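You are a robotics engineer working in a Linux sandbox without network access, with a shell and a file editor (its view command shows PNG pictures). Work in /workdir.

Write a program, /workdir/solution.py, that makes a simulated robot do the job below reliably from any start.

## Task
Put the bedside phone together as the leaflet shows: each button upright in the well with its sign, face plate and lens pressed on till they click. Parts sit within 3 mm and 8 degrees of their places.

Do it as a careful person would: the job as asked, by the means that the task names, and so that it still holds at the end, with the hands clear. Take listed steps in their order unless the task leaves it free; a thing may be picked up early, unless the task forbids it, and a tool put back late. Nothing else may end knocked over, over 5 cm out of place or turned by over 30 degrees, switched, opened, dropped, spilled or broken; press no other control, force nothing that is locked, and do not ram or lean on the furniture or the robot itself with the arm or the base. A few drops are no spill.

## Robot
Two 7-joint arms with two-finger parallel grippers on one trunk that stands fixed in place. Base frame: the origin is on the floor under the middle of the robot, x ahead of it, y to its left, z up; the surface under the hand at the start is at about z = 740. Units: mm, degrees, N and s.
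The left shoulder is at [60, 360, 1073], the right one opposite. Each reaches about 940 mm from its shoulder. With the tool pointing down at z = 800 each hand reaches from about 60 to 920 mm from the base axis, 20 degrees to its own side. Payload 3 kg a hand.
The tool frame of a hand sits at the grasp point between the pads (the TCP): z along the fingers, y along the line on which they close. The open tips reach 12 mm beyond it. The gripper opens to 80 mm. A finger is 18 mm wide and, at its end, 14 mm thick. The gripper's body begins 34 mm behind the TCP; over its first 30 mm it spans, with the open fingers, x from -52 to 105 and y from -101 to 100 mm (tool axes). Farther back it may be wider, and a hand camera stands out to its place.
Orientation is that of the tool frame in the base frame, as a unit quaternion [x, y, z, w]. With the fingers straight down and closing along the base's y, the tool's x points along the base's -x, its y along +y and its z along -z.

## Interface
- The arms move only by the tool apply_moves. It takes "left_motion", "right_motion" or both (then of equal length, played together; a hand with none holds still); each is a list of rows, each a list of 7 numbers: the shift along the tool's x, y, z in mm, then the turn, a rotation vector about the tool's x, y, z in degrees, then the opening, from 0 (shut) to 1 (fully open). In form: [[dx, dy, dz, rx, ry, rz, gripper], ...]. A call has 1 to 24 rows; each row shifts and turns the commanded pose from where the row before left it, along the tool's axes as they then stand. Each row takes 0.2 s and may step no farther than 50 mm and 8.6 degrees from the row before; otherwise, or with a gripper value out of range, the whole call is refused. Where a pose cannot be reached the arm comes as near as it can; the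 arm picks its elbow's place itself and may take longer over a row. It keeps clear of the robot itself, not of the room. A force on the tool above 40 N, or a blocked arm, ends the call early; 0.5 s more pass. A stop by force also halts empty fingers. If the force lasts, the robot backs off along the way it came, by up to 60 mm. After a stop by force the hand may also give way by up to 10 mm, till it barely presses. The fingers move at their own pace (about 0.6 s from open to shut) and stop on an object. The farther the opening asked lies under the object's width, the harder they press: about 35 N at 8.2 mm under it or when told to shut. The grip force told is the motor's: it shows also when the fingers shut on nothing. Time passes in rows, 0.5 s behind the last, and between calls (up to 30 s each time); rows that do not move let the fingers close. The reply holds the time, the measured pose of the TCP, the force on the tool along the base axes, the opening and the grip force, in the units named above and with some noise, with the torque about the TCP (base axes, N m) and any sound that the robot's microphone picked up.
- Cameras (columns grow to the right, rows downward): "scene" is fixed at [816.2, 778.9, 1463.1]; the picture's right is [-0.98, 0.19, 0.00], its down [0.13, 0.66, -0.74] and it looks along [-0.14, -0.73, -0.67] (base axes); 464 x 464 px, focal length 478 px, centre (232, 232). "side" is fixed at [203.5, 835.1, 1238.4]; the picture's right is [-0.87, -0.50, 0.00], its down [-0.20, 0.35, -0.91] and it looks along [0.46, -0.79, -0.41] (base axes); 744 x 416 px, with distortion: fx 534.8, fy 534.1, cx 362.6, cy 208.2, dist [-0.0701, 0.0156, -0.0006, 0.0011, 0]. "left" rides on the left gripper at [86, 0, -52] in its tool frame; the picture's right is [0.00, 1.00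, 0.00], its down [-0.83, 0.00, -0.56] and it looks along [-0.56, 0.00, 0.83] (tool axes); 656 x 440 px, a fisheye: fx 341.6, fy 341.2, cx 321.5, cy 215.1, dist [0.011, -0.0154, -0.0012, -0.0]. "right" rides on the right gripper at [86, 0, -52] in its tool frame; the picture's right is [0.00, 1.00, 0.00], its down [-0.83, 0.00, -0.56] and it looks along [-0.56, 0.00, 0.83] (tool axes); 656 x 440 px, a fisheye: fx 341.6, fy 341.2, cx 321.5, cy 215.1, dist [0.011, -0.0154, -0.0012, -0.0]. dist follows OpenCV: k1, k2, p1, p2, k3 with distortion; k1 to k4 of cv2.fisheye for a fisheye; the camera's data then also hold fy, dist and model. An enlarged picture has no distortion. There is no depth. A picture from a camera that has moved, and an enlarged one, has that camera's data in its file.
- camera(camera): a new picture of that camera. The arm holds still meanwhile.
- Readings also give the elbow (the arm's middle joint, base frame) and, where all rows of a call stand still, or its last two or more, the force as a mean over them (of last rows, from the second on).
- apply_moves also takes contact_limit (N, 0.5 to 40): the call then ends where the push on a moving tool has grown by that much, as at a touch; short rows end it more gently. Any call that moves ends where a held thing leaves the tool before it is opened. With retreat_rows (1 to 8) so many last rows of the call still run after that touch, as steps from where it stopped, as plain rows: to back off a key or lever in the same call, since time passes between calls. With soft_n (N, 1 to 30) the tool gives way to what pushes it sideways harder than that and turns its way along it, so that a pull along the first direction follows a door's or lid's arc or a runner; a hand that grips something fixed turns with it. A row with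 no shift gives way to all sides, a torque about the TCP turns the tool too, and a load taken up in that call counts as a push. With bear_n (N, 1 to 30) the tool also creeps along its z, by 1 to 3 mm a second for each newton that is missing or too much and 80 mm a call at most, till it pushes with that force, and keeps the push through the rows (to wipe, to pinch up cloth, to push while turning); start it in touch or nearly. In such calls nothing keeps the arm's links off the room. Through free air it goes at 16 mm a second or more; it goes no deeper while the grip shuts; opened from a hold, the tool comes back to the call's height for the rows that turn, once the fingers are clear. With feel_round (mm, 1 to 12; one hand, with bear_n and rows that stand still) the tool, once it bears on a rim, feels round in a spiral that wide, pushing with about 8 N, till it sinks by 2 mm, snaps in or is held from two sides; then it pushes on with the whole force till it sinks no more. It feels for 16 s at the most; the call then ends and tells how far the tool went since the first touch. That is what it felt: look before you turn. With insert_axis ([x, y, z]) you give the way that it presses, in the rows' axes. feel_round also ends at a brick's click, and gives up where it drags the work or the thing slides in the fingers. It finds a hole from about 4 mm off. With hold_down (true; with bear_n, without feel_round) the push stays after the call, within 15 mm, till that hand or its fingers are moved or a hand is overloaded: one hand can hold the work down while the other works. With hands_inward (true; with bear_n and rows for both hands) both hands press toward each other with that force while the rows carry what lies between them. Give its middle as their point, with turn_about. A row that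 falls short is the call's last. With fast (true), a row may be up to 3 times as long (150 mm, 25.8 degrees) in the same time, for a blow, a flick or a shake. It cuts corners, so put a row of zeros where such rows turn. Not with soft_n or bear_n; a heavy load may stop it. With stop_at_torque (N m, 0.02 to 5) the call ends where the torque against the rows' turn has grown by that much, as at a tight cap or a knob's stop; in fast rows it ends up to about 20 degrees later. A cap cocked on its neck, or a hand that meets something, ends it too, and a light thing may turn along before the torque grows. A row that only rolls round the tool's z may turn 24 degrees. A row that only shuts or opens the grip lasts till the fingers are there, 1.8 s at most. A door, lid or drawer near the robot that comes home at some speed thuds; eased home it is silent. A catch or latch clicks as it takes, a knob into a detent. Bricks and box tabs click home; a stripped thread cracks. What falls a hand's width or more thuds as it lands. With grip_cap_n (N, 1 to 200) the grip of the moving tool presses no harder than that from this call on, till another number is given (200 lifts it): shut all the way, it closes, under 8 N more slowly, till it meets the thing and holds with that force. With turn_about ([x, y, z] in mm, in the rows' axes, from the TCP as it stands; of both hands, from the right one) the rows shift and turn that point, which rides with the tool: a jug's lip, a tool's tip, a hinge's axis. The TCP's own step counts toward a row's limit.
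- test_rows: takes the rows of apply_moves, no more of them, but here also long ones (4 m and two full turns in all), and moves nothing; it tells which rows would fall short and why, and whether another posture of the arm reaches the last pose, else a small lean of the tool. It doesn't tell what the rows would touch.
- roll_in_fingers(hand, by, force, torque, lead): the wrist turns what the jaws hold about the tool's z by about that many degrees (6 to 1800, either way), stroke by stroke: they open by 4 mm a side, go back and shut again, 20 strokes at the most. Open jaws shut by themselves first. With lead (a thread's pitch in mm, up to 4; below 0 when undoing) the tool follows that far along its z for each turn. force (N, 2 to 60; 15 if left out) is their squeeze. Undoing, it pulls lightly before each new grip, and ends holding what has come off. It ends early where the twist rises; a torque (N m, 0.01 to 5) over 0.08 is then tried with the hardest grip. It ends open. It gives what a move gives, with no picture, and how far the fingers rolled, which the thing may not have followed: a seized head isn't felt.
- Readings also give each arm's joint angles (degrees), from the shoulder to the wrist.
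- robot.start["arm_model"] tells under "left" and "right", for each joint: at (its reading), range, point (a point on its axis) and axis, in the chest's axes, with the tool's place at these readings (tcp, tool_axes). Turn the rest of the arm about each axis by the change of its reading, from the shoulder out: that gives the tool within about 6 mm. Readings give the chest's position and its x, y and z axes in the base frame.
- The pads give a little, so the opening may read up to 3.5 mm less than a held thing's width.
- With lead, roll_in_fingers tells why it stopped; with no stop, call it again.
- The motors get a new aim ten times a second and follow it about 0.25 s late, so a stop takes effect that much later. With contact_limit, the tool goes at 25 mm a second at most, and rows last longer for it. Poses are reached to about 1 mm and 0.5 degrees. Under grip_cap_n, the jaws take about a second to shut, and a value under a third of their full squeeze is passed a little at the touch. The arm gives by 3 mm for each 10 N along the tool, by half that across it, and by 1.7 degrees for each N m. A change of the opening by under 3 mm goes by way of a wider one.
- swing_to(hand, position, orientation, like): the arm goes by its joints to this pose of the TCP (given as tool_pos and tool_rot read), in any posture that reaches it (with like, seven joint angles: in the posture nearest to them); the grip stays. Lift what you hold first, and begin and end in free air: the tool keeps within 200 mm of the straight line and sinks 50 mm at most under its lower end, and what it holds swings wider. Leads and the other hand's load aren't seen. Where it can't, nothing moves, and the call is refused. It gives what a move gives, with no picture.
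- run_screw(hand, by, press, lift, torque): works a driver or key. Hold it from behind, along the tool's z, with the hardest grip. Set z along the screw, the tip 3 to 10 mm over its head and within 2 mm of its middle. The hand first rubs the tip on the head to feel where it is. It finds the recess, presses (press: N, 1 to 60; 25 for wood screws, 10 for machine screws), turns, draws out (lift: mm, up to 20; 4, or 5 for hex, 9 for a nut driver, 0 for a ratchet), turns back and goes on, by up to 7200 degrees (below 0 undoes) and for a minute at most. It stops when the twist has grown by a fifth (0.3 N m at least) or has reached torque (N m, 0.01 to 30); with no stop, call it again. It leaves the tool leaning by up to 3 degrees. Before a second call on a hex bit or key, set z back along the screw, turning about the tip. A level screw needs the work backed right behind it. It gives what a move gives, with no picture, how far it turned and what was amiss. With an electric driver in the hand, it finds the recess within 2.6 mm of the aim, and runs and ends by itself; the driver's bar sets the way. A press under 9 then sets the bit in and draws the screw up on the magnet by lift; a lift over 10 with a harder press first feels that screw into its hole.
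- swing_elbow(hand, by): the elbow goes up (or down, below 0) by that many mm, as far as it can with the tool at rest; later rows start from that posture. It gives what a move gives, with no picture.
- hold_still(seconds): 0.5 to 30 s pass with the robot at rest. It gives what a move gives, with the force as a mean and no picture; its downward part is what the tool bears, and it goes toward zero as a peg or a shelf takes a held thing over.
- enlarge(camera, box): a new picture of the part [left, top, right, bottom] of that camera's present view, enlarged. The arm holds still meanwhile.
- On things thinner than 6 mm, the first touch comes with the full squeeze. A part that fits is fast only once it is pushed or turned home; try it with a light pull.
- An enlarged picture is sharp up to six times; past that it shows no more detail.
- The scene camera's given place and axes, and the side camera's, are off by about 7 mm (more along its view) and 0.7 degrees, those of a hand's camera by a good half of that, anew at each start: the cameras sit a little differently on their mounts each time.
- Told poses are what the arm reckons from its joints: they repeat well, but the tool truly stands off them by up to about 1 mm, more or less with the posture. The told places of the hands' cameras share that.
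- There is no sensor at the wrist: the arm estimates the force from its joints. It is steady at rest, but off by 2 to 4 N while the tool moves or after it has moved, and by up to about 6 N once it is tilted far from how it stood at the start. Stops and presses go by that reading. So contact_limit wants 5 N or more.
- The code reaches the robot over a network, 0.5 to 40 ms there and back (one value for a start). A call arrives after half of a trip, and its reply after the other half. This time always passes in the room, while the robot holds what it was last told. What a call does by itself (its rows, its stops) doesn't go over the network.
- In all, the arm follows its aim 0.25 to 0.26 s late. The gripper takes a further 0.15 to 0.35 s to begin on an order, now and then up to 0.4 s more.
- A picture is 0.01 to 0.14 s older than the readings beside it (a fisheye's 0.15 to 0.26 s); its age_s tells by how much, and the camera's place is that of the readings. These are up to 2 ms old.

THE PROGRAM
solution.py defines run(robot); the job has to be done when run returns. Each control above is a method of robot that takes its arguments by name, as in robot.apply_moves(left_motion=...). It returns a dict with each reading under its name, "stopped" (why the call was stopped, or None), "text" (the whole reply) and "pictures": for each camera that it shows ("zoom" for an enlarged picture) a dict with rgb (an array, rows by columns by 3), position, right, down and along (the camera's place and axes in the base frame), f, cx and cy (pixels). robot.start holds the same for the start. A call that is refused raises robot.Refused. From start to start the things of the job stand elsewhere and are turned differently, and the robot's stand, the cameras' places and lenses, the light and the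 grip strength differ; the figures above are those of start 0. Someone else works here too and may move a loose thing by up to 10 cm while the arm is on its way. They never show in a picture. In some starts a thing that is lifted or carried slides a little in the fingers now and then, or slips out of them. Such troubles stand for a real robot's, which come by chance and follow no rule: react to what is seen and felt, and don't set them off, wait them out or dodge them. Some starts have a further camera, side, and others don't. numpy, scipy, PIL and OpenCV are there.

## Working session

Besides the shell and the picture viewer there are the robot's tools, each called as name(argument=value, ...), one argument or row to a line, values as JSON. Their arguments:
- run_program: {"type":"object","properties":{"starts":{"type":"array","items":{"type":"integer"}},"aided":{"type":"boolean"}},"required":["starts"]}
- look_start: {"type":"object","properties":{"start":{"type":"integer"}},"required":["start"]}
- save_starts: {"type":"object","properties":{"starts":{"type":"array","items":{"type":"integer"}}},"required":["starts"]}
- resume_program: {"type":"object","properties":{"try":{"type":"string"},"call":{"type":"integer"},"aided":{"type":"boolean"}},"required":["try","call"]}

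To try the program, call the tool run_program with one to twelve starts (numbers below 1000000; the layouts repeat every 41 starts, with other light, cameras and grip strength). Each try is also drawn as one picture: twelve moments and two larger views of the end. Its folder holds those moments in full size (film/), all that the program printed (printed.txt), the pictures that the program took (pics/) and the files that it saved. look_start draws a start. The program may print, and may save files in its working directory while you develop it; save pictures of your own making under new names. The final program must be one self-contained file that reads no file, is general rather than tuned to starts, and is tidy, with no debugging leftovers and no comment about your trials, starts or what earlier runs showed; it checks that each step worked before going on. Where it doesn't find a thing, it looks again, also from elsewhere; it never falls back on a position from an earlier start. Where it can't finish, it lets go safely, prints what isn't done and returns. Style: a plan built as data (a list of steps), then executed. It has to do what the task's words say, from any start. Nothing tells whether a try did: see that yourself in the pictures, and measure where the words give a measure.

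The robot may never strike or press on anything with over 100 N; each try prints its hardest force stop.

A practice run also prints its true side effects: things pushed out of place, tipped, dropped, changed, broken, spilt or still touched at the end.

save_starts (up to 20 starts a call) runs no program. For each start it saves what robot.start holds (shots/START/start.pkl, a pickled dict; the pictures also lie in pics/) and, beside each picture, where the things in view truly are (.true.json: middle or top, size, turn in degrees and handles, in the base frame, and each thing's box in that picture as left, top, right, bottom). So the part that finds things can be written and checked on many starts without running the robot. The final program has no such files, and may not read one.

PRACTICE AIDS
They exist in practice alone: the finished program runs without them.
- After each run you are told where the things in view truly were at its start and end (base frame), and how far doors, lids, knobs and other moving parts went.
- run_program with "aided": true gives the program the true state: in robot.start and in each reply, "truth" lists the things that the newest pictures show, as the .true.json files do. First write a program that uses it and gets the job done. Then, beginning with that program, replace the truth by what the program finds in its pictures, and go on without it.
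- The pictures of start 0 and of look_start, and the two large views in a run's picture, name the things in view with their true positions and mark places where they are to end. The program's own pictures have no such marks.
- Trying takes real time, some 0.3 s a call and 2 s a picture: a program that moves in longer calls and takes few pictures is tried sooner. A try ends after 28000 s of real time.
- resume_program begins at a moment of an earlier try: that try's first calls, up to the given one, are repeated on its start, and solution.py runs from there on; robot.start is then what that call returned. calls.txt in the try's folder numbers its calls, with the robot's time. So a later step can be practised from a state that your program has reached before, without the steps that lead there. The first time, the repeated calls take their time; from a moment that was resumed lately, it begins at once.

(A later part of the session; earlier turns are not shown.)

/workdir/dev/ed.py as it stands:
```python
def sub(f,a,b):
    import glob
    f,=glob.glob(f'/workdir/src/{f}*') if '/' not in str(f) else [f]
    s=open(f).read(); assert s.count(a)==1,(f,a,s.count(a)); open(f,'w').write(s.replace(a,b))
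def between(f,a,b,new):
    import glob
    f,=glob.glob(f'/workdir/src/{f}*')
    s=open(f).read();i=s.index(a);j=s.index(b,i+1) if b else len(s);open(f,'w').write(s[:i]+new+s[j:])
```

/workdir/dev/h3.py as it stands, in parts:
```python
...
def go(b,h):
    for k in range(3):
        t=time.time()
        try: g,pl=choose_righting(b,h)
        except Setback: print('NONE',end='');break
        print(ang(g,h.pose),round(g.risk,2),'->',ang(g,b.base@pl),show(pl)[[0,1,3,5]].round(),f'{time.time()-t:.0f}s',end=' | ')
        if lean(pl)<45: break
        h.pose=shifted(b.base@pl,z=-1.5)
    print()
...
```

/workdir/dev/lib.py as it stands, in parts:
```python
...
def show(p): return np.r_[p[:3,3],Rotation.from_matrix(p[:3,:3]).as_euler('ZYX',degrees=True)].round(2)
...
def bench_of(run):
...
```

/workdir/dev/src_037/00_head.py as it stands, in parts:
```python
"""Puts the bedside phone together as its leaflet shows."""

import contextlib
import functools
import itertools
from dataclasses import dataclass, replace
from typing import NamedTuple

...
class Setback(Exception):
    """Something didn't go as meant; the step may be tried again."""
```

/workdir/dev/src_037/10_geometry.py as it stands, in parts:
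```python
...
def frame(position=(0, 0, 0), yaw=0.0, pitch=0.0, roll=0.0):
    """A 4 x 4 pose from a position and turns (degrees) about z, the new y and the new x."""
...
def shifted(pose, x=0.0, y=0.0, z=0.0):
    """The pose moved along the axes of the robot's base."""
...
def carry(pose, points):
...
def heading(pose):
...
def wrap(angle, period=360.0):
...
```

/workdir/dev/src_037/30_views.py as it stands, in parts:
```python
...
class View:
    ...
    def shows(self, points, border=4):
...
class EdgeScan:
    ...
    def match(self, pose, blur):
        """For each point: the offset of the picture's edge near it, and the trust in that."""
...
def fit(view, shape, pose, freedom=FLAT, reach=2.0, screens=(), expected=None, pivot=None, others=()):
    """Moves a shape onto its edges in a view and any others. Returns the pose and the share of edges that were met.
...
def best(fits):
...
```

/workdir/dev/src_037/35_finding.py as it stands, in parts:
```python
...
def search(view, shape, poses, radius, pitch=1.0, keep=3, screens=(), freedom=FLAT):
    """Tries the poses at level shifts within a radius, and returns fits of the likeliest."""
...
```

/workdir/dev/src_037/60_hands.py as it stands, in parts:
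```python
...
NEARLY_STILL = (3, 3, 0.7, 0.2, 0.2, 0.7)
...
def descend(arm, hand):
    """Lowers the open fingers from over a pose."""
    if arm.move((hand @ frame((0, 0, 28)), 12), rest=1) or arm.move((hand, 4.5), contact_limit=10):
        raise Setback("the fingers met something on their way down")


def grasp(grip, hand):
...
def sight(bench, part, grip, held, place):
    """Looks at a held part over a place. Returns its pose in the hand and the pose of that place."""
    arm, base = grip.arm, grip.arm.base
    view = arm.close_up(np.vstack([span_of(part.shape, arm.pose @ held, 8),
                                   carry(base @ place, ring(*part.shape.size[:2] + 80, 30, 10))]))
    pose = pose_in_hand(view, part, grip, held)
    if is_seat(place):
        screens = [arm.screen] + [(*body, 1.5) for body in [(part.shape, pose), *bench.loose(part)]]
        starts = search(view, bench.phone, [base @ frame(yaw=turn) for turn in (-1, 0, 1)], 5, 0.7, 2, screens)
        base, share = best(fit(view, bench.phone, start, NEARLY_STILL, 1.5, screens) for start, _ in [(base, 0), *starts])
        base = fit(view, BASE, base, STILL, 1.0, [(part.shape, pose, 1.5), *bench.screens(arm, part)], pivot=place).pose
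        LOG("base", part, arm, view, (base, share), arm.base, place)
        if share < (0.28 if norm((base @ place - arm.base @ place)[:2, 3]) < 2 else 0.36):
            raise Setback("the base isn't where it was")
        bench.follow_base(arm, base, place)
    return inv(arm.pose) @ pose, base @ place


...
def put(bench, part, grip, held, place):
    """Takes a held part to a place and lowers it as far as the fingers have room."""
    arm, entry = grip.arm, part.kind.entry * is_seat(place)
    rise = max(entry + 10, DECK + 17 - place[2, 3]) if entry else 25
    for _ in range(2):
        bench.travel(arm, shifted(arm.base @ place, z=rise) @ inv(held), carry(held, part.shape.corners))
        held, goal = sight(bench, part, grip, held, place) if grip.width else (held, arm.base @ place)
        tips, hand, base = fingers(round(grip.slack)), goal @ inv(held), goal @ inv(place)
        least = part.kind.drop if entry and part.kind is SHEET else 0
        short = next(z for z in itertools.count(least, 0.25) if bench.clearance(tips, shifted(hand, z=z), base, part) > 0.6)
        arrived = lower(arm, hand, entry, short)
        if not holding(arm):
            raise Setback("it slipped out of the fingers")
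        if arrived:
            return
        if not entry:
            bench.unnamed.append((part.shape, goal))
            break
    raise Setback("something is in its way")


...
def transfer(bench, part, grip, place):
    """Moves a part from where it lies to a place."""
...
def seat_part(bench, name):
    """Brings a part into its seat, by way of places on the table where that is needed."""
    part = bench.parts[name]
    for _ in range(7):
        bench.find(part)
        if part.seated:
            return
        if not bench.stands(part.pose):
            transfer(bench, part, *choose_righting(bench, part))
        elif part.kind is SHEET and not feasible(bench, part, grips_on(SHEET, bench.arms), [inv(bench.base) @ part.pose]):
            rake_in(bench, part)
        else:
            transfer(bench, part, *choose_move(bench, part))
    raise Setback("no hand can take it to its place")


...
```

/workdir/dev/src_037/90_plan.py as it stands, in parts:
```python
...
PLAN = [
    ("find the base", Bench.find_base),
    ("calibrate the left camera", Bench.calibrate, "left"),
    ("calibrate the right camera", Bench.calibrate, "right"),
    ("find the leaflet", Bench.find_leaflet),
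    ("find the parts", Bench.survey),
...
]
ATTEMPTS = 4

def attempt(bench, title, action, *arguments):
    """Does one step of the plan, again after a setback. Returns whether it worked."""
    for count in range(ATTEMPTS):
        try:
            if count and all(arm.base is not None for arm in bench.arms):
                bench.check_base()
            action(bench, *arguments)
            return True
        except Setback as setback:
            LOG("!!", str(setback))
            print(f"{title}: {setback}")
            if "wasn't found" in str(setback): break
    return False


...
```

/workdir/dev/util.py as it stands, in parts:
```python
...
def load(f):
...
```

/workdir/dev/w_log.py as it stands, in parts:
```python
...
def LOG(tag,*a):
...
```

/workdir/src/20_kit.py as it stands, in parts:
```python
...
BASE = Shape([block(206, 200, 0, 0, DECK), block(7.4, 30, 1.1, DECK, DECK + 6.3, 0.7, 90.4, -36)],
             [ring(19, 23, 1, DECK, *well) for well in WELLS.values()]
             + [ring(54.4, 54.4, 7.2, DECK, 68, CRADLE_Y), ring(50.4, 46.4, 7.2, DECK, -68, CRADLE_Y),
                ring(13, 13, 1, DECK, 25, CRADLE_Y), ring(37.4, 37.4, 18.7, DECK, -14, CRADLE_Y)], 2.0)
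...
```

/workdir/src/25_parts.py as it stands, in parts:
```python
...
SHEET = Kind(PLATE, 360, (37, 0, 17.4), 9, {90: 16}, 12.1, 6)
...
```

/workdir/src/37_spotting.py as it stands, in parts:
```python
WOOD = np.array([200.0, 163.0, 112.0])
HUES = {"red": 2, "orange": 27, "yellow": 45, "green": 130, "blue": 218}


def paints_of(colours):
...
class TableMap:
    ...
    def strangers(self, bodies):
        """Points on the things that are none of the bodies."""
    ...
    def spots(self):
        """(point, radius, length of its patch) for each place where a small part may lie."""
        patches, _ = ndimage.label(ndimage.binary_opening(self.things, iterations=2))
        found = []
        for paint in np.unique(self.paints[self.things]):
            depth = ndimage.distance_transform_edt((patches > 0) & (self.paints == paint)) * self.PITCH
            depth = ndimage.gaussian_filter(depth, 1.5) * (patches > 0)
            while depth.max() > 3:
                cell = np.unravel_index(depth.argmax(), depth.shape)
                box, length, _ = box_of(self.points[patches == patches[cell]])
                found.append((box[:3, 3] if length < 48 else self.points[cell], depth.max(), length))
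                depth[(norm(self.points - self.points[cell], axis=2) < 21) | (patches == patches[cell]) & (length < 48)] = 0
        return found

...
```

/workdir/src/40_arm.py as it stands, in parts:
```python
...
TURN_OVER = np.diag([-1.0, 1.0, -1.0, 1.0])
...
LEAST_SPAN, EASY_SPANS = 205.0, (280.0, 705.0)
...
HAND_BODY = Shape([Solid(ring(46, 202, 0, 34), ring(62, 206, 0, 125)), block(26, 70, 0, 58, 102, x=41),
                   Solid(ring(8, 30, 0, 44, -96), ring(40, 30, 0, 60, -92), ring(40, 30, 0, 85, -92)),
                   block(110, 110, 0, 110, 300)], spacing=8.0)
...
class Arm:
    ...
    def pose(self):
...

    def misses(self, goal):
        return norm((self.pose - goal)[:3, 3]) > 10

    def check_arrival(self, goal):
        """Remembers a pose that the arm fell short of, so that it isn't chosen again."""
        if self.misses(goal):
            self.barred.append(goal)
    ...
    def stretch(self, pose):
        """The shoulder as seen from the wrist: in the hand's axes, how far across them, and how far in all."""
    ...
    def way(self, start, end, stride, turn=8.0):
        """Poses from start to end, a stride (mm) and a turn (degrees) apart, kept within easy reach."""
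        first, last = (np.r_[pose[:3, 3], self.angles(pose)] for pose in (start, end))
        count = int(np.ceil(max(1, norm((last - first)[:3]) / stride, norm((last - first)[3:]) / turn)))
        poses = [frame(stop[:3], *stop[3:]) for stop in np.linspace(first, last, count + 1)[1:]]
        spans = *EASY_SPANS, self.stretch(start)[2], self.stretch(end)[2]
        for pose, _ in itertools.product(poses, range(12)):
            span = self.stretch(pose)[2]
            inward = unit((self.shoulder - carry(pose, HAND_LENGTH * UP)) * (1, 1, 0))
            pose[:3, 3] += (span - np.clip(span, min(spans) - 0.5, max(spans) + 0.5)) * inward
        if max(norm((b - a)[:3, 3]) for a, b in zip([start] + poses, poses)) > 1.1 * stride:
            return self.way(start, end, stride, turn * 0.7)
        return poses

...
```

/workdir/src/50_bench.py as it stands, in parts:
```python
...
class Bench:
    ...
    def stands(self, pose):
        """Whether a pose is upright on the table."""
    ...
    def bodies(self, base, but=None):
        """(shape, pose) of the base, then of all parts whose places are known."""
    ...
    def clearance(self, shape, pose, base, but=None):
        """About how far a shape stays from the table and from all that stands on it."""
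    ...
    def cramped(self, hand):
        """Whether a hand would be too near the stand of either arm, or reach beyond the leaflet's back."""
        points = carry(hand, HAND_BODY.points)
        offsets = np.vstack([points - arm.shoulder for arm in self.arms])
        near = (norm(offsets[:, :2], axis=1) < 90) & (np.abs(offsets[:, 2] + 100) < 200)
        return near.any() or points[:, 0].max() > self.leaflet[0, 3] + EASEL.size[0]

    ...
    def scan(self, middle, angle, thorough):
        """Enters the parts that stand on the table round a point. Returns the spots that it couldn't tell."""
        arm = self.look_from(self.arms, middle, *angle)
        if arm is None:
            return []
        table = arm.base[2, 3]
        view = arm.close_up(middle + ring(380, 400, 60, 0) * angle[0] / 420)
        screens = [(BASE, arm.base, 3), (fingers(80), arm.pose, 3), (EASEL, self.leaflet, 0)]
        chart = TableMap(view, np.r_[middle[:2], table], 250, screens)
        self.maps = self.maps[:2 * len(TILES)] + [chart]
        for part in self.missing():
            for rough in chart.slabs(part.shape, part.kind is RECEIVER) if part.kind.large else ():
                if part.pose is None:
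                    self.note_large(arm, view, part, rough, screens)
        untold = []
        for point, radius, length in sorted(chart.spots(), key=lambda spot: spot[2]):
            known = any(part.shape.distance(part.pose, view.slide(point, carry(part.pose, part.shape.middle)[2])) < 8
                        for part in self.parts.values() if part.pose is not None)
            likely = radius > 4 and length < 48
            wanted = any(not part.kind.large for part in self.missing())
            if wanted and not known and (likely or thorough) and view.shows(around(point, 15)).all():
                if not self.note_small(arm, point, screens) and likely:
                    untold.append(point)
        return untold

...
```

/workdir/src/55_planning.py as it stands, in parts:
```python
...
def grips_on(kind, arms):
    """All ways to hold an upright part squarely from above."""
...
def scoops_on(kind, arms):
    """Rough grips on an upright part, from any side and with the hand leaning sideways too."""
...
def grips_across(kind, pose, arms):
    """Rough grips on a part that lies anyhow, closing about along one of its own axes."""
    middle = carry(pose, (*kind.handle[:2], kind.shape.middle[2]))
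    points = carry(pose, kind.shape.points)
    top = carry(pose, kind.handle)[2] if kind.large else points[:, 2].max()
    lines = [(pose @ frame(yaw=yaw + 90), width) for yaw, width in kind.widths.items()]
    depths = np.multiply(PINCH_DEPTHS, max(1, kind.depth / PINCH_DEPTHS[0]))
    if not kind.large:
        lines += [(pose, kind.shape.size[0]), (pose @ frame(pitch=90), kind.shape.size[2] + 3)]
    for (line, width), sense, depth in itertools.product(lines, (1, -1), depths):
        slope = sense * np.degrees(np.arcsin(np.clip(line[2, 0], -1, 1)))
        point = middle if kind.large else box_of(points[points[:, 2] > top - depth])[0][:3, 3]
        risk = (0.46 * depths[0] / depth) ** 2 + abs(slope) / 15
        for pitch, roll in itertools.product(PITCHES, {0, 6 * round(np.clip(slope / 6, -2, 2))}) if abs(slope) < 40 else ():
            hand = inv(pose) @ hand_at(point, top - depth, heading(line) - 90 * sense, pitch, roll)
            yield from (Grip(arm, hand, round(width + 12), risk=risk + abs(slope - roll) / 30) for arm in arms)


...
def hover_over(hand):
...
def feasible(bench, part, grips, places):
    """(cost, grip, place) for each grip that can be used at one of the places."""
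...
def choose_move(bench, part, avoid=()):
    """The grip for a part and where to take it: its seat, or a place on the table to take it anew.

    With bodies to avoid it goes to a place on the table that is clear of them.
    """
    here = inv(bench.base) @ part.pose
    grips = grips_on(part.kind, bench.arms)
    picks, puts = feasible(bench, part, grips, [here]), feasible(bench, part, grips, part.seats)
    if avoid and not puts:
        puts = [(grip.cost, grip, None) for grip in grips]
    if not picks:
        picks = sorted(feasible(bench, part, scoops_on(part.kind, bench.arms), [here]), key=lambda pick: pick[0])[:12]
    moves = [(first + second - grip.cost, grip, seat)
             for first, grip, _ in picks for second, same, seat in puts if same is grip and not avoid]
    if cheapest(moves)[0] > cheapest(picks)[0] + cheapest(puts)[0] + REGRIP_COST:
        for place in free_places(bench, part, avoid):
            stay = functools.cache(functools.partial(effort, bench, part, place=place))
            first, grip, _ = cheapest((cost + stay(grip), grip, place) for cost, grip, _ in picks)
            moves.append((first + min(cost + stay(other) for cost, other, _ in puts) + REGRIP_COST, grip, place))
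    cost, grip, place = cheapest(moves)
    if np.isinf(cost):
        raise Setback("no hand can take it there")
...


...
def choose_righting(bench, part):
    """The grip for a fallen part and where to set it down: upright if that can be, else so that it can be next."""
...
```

View /workdir/pics/a.png

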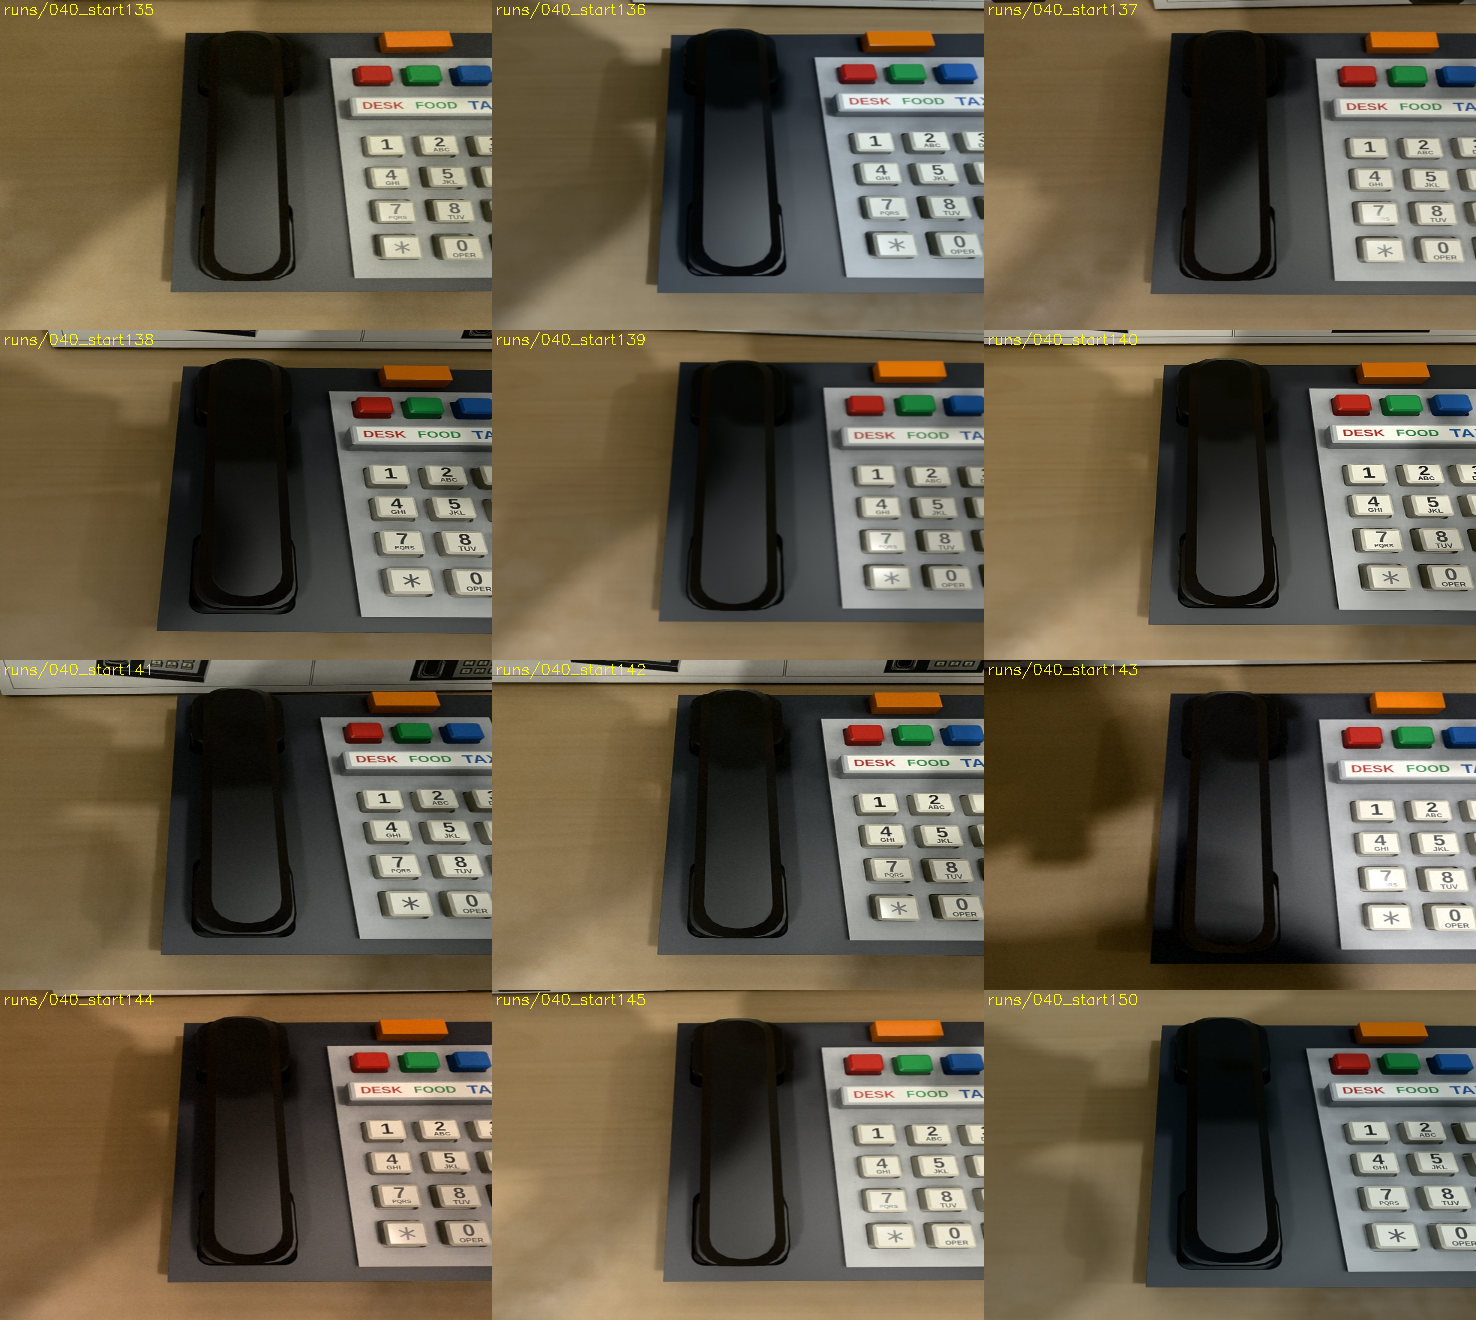

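```bash
cd /workdir && cat dev/cl.py; python dev/cl.py runs/040_start143 left 360 366;  python dev/cl.py runs/040_start143 left 378 384; python dev/cl.py runs/040_start143 left 395 403;  python dev/cl.py runs/040_start143 left 416 423; cat dev/lib.py | head -40
```

```text
import pickle,sys,numpy as np
from scipy.spatial.transform import Rotation
J=pickle.load(open(sys.argv[1]+'/calls.pkl','rb'));a,b=map(int,sys.argv[3:5])
for n,k,o in J:
    if a<=n<=b and k not in('enlarge','camera'):
        for h in sys.argv[2].split(','):
            R=Rotation.from_quat(o[h+'_tool_rot']).as_matrix()@np.diag([-1,1,-1])
            print(n,k[:5],h[0],o['clock'],np.round(o[h+'_tool_pos']).astype(int),Rotation.from_matrix(R).as_euler('ZYX',degrees=True).round().astype(int),o[h+'_opening'],np.round(o[h+'_wrist_force']).astype(int),'J',np.round(o[h+'_joint angles']).astype(int),'E',np.round(o[h+'_elbow']).astype(int))
360 apply l 622.6 [242 276 823] [-96  46   0] 50.0 [-2  0  0] J [ 18  -1  30 170 -42  53 -11] E [ 108  301 1391]
362 apply l 624.1 [243 295 805] [-96  46   0] 50.0 [-1 -5 -1] J [ 15   3  27 171 -51  51  -6] E [ 138  300 1384]
363 apply l 626.0 [245 311 790] [-96  46   0] 50.0 [-2  0  1] J [ 13   7  24 170 -59  50  -1] E [ 165  301 1377]
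364 apply l 627.3 [246 309 795] [-96  46   0] 0.0 [-1 -3 -1] J [ 14   6  24 170 -57  50  -2] E [ 158  301 1379]
365 apply l 628.8 [245 309 795] [-96  46   0] 46.3 [ 0 -3  0] J [ 14   6  24 170 -57  50  -2] E [ 158  301 1379]
366 apply l 631.1 [242 270 843] [-96  46   0] 46.3 [-2 -1 -1] J [ 20  -7  31 170 -35  56 -16] E [  78  309 1395]
379 apply l 691.0 [244 296 804] [-98  46   0] 50.0 [-3 -3  0] J [ 10   4  32 171 -52  51  -6] E [ 141  302 1384]
380 apply l 692.6 [246 310 791] [-97  46   0] 50.0 [-2 -3  1] J [  8   8  29 170 -60  51   0] E [ 168  304 1376]
381 apply l 694.2 [247 309 795] [-97  46   0] 0.0 [-2 -1 -1] J [  8   6  30 171 -58  50  -2] E [ 159  305 1379]
382 apply l 695.7 [246 309 795] [-97  46   0] 45.5 [-4 -1 -1] J [  8   6  30 171 -58  50  -2] E [ 159  305 1379]
383 apply l 696.8 [247 309 800] [-97  46   0] 45.5 [-1 -1  1] J [  8   4  30 171 -57  50  -4] E [ 149  306 1382]
384 apply l 702.2 [452  19 994] [0 5 0] 79.6 [-2 -1 -1] J [ 69   3 -29 127   6  55  36] E [ 129  293 1385]
396 apply l 759.4 [246 296 805] [-97  46   0] 49.7 [-2 -2  0] J [ 50   3  -8 171 -50  49  -7] E [ 131  292 1384]
397 apply l 761.3 [249 314 788] [-97  46   0] 49.7 [-2 -2  0] J [ 48   8 -10 171 -57  46  -3] E [ 153  280 1376]
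398 apply l 762.8 [249 314 788] [-97  46   0] 37.4 [-2 -2  0] J [ 48   8 -10 171 -57  46  -3] E [ 153  280 1376]
399 apply l 764.1 [249 314 826] [-97  46   0] 37.4 [-1 -1 -2] J [ 66  -5 -28 174 -52  54 -10] E [ 113  334 1394]
400 apply l 765.3 [249 314 846] [-97  46   0] 37.4 [-3 -3 -2] J [ 93 -18 -57 174 -58  67  -7] E [ 132  409 1388]
401 apply l 766.8 [249 314 846] [-97  46   0] 46.4 [-2 -3  0] J [ 93 -18 -57 174 -58  66  -7] E [ 132  409 1388]
402 apply l 767.7 [249 314 847] [-97  46   0] 46.4 [-1 -2 -1] J [ 93 -18 -57 174 -58  67  -7] E [ 131  411 1388]
403 apply l 771.4 [452  19 993] [0 5 0] 79.9 [-1  0  0] J [105   7 -66 126  11  56  32] E [ 115  273 1383]
416 apply l 836.5 [277 336 821] [-91 -19 -23] 61.9 [-1 -2  0] J [   8   -6  -10  171   23   42 -118] E [ 112  367 1395]
418 apply l 838.0 [266 328 798] [-91 -18 -23] 61.9 [-1  1  1] J [  10    0   -8  172   30   36 -122] E [ 142  357 1389]
419 apply l 840.3 [255 320 773] [-91 -19 -23] 61.9 [0 1 0] J [  11    7   -5  171   40   32 -129] E [ 178  344 1377]
420 apply l 842.0 [255 320 773] [-91 -19 -23] 38.9 [-1  1  0] J [  11    7   -5  171   40   32 -129] E [ 178  344 1377]
421 apply l 847.9 [ 366 -105  842] [-160  -18  -24] 38.9 [-2 -2  0] J [ 14  47  46 100 -21  75 -95] E [ 308  237 1246]
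422 apply l 850.2 [ 385 -176  797] [-172  -19  -23] 38.9 [-2 -1 -2] J [  28   62   42   76  -28   84 -103] E [ 305  165 1167]
423 apply l 852.1 [ 384 -176  775] [-172  -19  -23] 38.9 [ 0 -1 -2] J [  29   64   41   75  -29   82 -104] E [ 306  162 1155]
import sys,glob,pickle,json,os
sys.path.insert(0,'/workdir/dev')
from util import sheet,load,C0
for f in sorted(glob.glob('/workdir/src/*.py')): exec(compile(open(f).read(),f,'exec'))
np.set_printoptions(suppress=True,linewidth=170,precision=2)
def draw(view,items,screens=(),gam=.55,flip=True,up=1):
    im=(255*(view.rgb/255.)**gam).astype(np.uint8)
    if up>1: im=cv2.resize(im,None,fx=up,fy=up,interpolation=cv2.INTER_CUBIC)
    for k,(shape,pose) in enumerate(items):
        p,_=shape.outline(pose,view,screens)
        for u,v in (view.project(carry(pose,p))+.5)*up-.5: cv2.circle(im,(int(u*16),int(v*16)),12,[(255,0,255),(0,255,0),(255,255,0)][k%3],-1,cv2.LINE_AA,4)
    return im[::-1,::-1] if flip else im
def show(p): return np.r_[p[:3,3],Rotation.from_matrix(p[:3,:3]).as_euler('ZYX',degrees=True)].round(2)
NAMES=dict(zip('one two three four five six seven eight nine star zero hash'.split(),'123456789*0#'))
def truth(s):
    T={}
    for f in glob.glob(f'/workdir/shots/{s}/**/*.true.json',recursive=True):
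        j=json.load(open(f));j=j if isinstance(j,list) else j['things']
        for t in j:
            w=t['name'].split()[0];T[NAMES.get(w,w)]=t
    return T
RUNS=[(s,f'runs/007_start{s}/log.pkl') for s in (2,10,14,15)]+[(s,f'runs/008_start{s}/log2.pkl') for s in (1,5,9,12,19)]
def LOG(*a): pass
class Fake:
    start=pickle.load(open('/workdir/shots/1/start.pkl','rb'))
def bench_of(run):
    P,cal,parts,lf=pickle.load(open(run+'/log.pkl','rb'));b=Bench(Fake());b.leaflet=lf
    for a in b.arms: a.mount,a.base=cal[a.name];b.base=a.base
    for k,(p,s) in parts.items(): b.parts[k].pose,b.parts[k].seated=p,s
    return b,P
```

```bash
cd /workdir && grep -o "<<[0-9]* {'[a-z]* hand out of reach[^>]*>>" runs/03[2-7]_*/log.txt runs/040_*/log.txt | sed 's/hand out of reach, approached as far as the arm can//' | cut -c1-190 | head -50
cat > /tmp/p.py <<'E'
exec(open('/workdir/dev/lib.py').read())
b,P=bench_of('runs/040_start143')
b.strangers=np.load('runs/040_start143/strangers.npy')
part=b.parts['handset'];part.seated=False;part.pose=P[93][4]
print(show(part.pose))
here=inv(b.base)@part.pose
for nm,gs in(('grips',grips_on(part.kind,b.arms)),('scoops',scoops_on(part.kind,b.arms))):
    f=sorted(feasible(b,part,gs,[here]),key=lambda x:x[0]);print(nm,len(f))
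    for c,g,_ in f[:12]:
        h=part.pose@g.hand
        pts=carry(h,HAND_BODY.points);o=pts-g.arm.shoulder
        print(round(c,2),g.arm.name,show(h),round(g.risk,2),'span',round(g.arm.stretch(h)[2]),round(g.arm.stretch(hover_over(h))[2]),'up',round(g.arm.stretch(shifted(h,z=70))[2]),'rad',round(norm(o[:,:2],axis=1).min()))
E
python /tmp/p.py
```

```text
runs/036_start101/log.txt:<<361 {'left ': 'row 2 (row 2: the arm is stretched; short by 11.0 mm and 0.0 degrees)'}>>
runs/036_start101/log.txt:<<364 {'left ': 'row 4 (row 4: the arm is stretched; short by 12.0 mm and 0.0 degrees)'}>>
runs/036_start101/log.txt:<<380 {'left ': 'row 5 (row 5: the arm is stretched; short by 8.0 mm and 0.0 degrees)'}>>
runs/036_start103/log.txt:<<380 {'left ': 'row 2 (row 2: the arm is stretched; short by 18.0 mm and 0.0 degrees)'}>>
runs/036_start103/log.txt:<<383 {'left ': 'row 4 (row 4: the arm is stretched; short by 11.0 mm and 0.0 degrees)'}>>
runs/036_start110/log.txt:<<376 {'left ': 'row 3 (row 3: the arm is stretched; short by 7.0 mm and 0.0 degrees)'}>>
runs/036_start110/log.txt:<<379 {'left ': 'row 4 (row 4: the arm is stretched; short by 12.0 mm and 0.0 degrees)'}>>
runs/036_start110/log.txt:<<393 {'left ': 'row 3 (row 3: the arm is stretched; short by 9.0 mm and 0.0 degrees)'}>>
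runs/036_start110/log.txt:<<396 {'left ': 'row 4 (row 4: the arm is stretched; short by 11.0 mm and 0.0 degrees)'}>>
runs/036_start118/log.txt:<<361 {'left ': 'row 7 (row 7: the arm is stretched; short by 8.0 mm and 0.0 degrees)'}>>
runs/036_start118/log.txt:<<377 {'left ': 'row 7 (row 7: the arm is stretched; short by 7.0 mm and 0.0 degrees)'}>>
runs/040_start143/log.txt:<<363 {'left ': "row 7 (row 7: the arm would meet the robot's body; short by 4.0 mm and 0.0 degrees)"}>>
runs/040_start143/log.txt:<<380 {'left ': "row 6 (row 6: the arm would meet the robot's body; short by 4.0 mm and 0.0 degrees)"}>>
runs/040_start143/log.txt:<<397 {'left ': "row 7 (row 7: the arm would meet the robot's body; short by 3.0 mm and 0.0 degrees)"}>>
runs/040_start143/log.txt:<<399 {'left ': 'row 4 (row 4: joint 4 at its end (1 is at the shoulder); short by 9.0 mm and 0.0 degrees)'}>>
runs/040_start143/log.txt:<<400 {'left ': "row 3 (row 3: the arm would meet the robot's body; short by 9.0 mm and 0.0 degrees)"}>>
runs/040_start143/log.txt:<<402 {'left ': "row 2 (row 2: the arm would meet the robot's body; short by 3.0 mm and 0.0 degrees)"}>>
[246.43 321.8  739.63 -96.43   0.     0.  ]
grips 1
4.47 left [245.74 315.68 785.27 -96.43  46.     0.  ] 0.3 span 206 219 up 183 rad 95
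scoops 13
3.42 left [ 246.92  316.69  772.97 -104.2    18.49  -23.27] 0.54 span 216 228 up 201 rad 112
3.44 left [ 247.02  317.19  772.07 -100.21    9.27  -22.31] 0.54 span 207 216 up 192 rad 111
3.53 left [ 246.78  316.23  773.45 -108.64   27.62  -25.01] 0.54 span 229 245 up 212 rad 114
3.56 left [247.15 318.73 772.97 -88.67 -18.49 -23.27] 0.54 span 206 215 up 189 rad 107
3.56 left [247.15 318.73 772.97  91.33  18.49  23.27] 0.54 span 206 215 up 189 rad 107
3.58 left [247.14 318.97 773.26 -86.52 -23.07 -24.03] 0.54 span 209 219 up 191 rad 106
3.58 left [ 246.66  315.89  773.53 -112.74   34.81  -27.14] 0.54 span 242 261 up 223 rad 115
3.59 left [247.12 319.16 773.42 -84.7  -26.71 -24.79] 0.54 span 213 224 up 194 rad 105
3.59 left [247.12 319.21 773.45  95.77  27.62  25.01] 0.54 span 214 226 up 195 rad 105
3.6 left [247.11 319.3  773.5  -83.26 -29.43 -25.47] 0.54 span 216 229 up 197 rad 105
3.77 left [247.07 319.56 773.53  99.88  34.81  27.14] 0.54 span 224 238 up 202 rad 104
3.86 left [247.02 317.19 772.07  79.79  -9.27  22.31] 0.54 span 207 216 up 192 rad 111
```

```bash
cd /workdir && cat > /tmp/p.py <<'E'
exec(open('/workdir/dev/lib.py').read())
out=[]
for r in sorted(glob.glob('runs/03[2-7]_*')+glob.glob('runs/040_*')):
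    if not os.path.exists(r+'/calls.pkl'): continue
    J=pickle.load(open(r+'/calls.pkl','rb'));best_=(999,)
    for n,k,o in J:
        if k!='apply_moves': continue
        for h,s in(('left',1),('right',-1)):
            p=frame(o[h+'_tool_pos']);
            if p[0,3]>400: continue
            p[:3,:3]=Rotation.from_quat(o[h+'_tool_rot']).as_matrix();p=p@TURN_OVER
            pts=carry(p,HAND_BODY.points)
            for ss in(1,-1):
                off=pts-(np.array(o['chest position'])+(60,ss*360,0));off=off[np.abs(off[:,2]+100)<200]
                if len(off): best_=min(best_,(round(norm(off[:,:2],axis=1).min()),n,h,ss))
    if best_[0]<125: out.append((r[5:],best_))
for x in out: print(x)
E
python /tmp/p.py
```

```text
('032_start20', (114, 351, 'left', 1))
('036_start102', (114, 370, 'left', 1))
('040_start143', (97, 363, 'left', 1))
```

```bash
cd /workdir && cp -r src dev/src_040 && cat > /tmp/e.py <<'E'
exec(open('/workdir/dev/ed.py').read())
sub('50','axis=1) < 90)','axis=1) < 104)')
sub('40','''    def misses(self, goal):
        return norm((self.pose - goal)[:3, 3]) > 10

    def check_arrival(self, goal):
        """Remembers a pose that the arm fell short of, so that it isn't chosen again."""
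        if self.misses(goal):''','''    def misses(self, goal, tolerance=10):
        return norm((self.pose - goal)[:3, 3]) > tolerance

    def check_arrival(self, goal, tolerance=10):
        """Remembers a pose that the arm fell short of, so that it isn't chosen again."""
        if self.misses(goal, tolerance):''')
sub('60','''        raise Setback("the fingers met something on their way down")
''','''        raise Setback("the fingers met something on their way down")
    arm.check_arrival(hand, 3)
''')
sub('40','''        spans = *EASY_SPANS, self.stretch(start)[2], self.stretch(end)[2]
''','''        spans = np.clip([*EASY_SPANS, self.stretch(start)[2], self.stretch(end)[2]], LEAST_SPAN - 5, None)
''')
E
python /tmp/e.py; dev/mk; cat > /tmp/p.py <<'E'
exec(open('/workdir/dev/lib.py').read())
b,P=bench_of('runs/040_start143')
b.strangers=np.load('runs/040_start143/strangers.npy')
part=b.parts['handset'];part.seated=False;part.pose=P[93][4]
here=inv(b.base)@part.pose
f=sorted(feasible(b,part,scoops_on(part.kind,b.arms),[here]),key=lambda x:x[0]);print(len(f))
g=f[0][1];h=part.pose@g.hand
for p in g.arm.way(h,shifted(h,z=72),12.5): print(show(p),round(g.arm.stretch(p)[2]))
E
python /tmp/p.py
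```

```text
12
[ 246.92  316.69  784.97 -104.2    18.49  -23.27] 212
[ 246.92  316.69  796.97 -104.2    18.49  -23.27] 208
[ 246.92  316.69  808.97 -104.2    18.49  -23.27] 206
[ 246.92  316.69  820.97 -104.2    18.49  -23.27] 203
[ 246.92  316.69  832.97 -104.2    18.49  -23.27] 202
[ 246.92  316.69  844.97 -104.2    18.49  -23.27] 201
```

```bash
cd /workdir && cat > dev/fin.py <<'E'
import glob,re,ast,sys,collections
src=''.join(open(f).read() for f in sorted(glob.glob('/workdir/src/*.py')))
lines=[l for l in src.split('\n') if not re.match(r'\s*LOG\(',l) and not l.endswith('#DEV')]
out='\n'.join(lines).rstrip('\n')+'\n'
tree=ast.parse(out)
for i,l in enumerate(lines,1):
    if len(l)>120: print('long',i,len(l),l.strip()[:150])
    if l!=l.rstrip(): print('trailing',i)
words=collections.Counter(re.findall(r'[A-Za-z_]\w*',re.sub(r'""".*?"""|#[^\n"]*\n','',out,flags=re.S)))
for n in ast.walk(tree):
    names=[]
    if isinstance(n,(ast.FunctionDef,ast.ClassDef)): names=[n.name]
    elif isinstance(n,(ast.Import,ast.ImportFrom)): names=[a.asname or a.name for a in n.names]
    elif isinstance(n,ast.Name) and isinstance(n.ctx,ast.Store): names=[n.id]
    elif isinstance(n,ast.Attribute) and isinstance(n.ctx,ast.Store): names=[n.attr]
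    for x in names:
        if words[x]<2 and x!='run': print('unused',x,n.lineno)
loads={n.attr for n in ast.walk(tree) if isinstance(n,ast.Attribute) and isinstance(n.ctx,ast.Load)}
for n in ast.walk(tree):
    if isinstance(n,ast.Attribute) and isinstance(n.ctx,ast.Store) and n.attr not in loads: print('attr never read',n.attr,n.lineno)
    if isinstance(n,ast.FunctionDef):
        st={x.id for x in ast.walk(n) if isinstance(x,ast.Name) and isinstance(x.ctx,ast.Store)}|{a.arg for a in n.args.args}
        ld={x.id for x in ast.walk(n) if isinstance(x,ast.Name) and isinstance(x.ctx,ast.Load)}
        for x in st-ld-{'_','self'}: print('unused local',n.name,x)
open(sys.argv[1] if len(sys.argv)>1 else '/tmp/final.py','w').write(out);print(len(lines),'lines')
E
python dev/fin.py; cat dev/ed.py
```

```text
long 601 124 depth[(norm(self.points - self.points[cell], axis=2) < 21) | (patches == patches[cell]) & (length < 48)] = 0
long 776 122 if all(norm((pose - other)[:2, 3]) > 30 or abs(wrap(heading(pose) - heading(other), 180)) > 9 for other in poses):
long 1053 121 return [arm.screen] + [(shape, pose, -0.3 if shape is BASE else 1) for shape, pose in self.bodies(arm.base, but)]
long 1426 124 for pitch, roll in itertools.product(PITCHES, {0, 6 * round(np.clip(slope / 6, -2, 2))}) if abs(slope) < 40 else ():
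long 1634 122 base, share = best(fit(view, bench.phone, start, NEARLY_STILL, 1.5, screens) for start, _ in [(base, 0), *starts])
long 1666 124 short = next(z for z in itertools.count(least, 0.25) if bench.clearance(tips, shifted(hand, z=z), base, part) > 0.6)
long 1743 122 elif part.kind is SHEET and not feasible(bench, part, grips_on(SHEET, bench.arms), [inv(bench.base) @ part.pose]):
unused replace 6
1862 lines
def sub(f,a,b):
    import glob
    f,=glob.glob(f'/workdir/src/{f}*') if '/' not in str(f) else [f]
    s=open(f).read(); assert s.count(a)==1,(f,a,s.count(a)); open(f,'w').write(s.replace(a,b))
def between(f,a,b,new):
    import glob
    f,=glob.glob(f'/workdir/src/{f}*')
    s=open(f).read();i=s.index(a);j=s.index(b,i+1) if b else len(s);open(f,'w').write(s[:i]+new+s[j:])
```

```bash
cd /workdir && cat > /tmp/e.py <<'E'
exec(open('/workdir/dev/ed.py').read())
sub('00','''"""Puts the bedside phone together as its leaflet shows."""
''','''"""Puts the bedside phone together as its leaflet shows.

Things are found by fitting the edges of their shapes to enlarged pictures from the hand cameras.
Each part is looked at before it is taken, in the fingers over its seat, and after it is let go.
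The steps are listed in PLAN, at the end of this file.
"""
''')
sub('00','import dataclass, replace','import dataclass')
sub('00','''the step may be tried again."""
''','''the step may be tried again."""


# A picture that shows too little to compute with is a setback too.
TROUBLES = (Setback, ValueError, IndexError, cv2.error)
''')
sub('37','''                found.append((box[:3, 3] if length < 48 else self.points[cell], depth.max(), length))
                depth[(norm(self.points - self.points[cell], axis=2) < 21) | (patches == patches[cell]) & (length < 48)] = 0
''','''                single = length < ONE_PART
                found.append((box[:3, 3] if single else self.points[cell], depth.max(), length))
                depth[(norm(self.points - self.points[cell], axis=2) < 21) | (patches == patches[cell]) & single] = 0
''')
sub('37','''"green": 130, "blue": 218}
''','''"green": 130, "blue": 218}
ONE_PART = 48.0  # a longer patch on the table is more than one small part
''')
sub('50','radius > 4 and length < 48','radius > 4 and length < ONE_PART')
sub('38','''        if all(norm((pose - other)[:2, 3]) > 30 or abs(wrap(heading(pose) - heading(other), 180)) > 9 for other in poses):
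''','''        gaps = (inv(other) @ pose for other in poses)
        if all(norm(gap[:2, 3]) > 30 or abs(wrap(heading(gap), 180)) > 9 for gap in gaps):
''')
sub('50','''        return [arm.screen] + [(shape, pose, -0.3 if shape is BASE else 1) for shape, pose in self.bodies(arm.base, but)]
''','''        base, *parts = self.bodies(arm.base, but)
        return [arm.screen, (*base, -0.3)] + [(*body, 1) for body in parts]
''')
sub('55','''        point = middle if kind.large''','''        if abs(slope) >= 40:
            continue
        point = middle if kind.large''')
sub('55','''{0, 6 * round(np.clip(slope / 6, -2, 2))}) if abs(slope) < 40 else ():''','''{0, 6 * round(np.clip(slope / 6, -2, 2))}):''')
sub('60','''        starts = search(view, bench.phone, [base @ frame(yaw=turn) for turn in (-1, 0, 1)], 5, 0.7, 2, screens)
        base, share = best(fit(view, bench.phone, start, NEARLY_STILL, 1.5, screens) for start, _ in [(base, 0), *starts])
''','''        rough = search(view, bench.phone, [base @ frame(yaw=turn) for turn in (-1, 0, 1)], 5, 0.7, 2, screens)
        starts = [base] + [found.pose for found in rough]
        base, share = best(fit(view, bench.phone, start, NEARLY_STILL, 1.5, screens) for start in starts)
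''')
sub('60','''        least = part.kind.drop if entry and part.kind is SHEET else 0
        short = next(z for z in itertools.count(least, 0.25) if bench.clearance(tips, shifted(hand, z=z), base, part) > 0.6)
''','''        heights = itertools.count(part.kind.drop if entry and part.kind is SHEET else 0, 0.25)
        short = next(z for z in heights if bench.clearance(tips, shifted(hand, z=z), base, part) > 0.6)
''')
sub('60','''        if not bench.stands(part.pose):
            transfer(bench, part, *choose_righting(bench, part))
        elif part.kind is SHEET and not feasible(bench, part, grips_on(SHEET, bench.arms), [inv(bench.base) @ part.pose]):
''','''        here = inv(bench.base) @ part.pose
        if not bench.stands(part.pose):
            transfer(bench, part, *choose_righting(bench, part))
        elif part.kind is SHEET and not feasible(bench, part, grips_on(SHEET, bench.arms), [here]):
''')
sub('60','''    except Setback:
        give_back''','''    except TROUBLES:
        give_back''')
sub('90','except Setback as setback','except TROUBLES as setback')
sub('90','''in str(setback): break''','''in str(setback): break #DEV
            if not isinstance(setback, Setback): import traceback; traceback.print_exc() #DEV''')
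sub('90','ATTEMPTS = 4','ATTEMPTS = 6')
E
python /tmp/e.py; dev/mk; python dev/fin.py
```

```text
1878 lines
```

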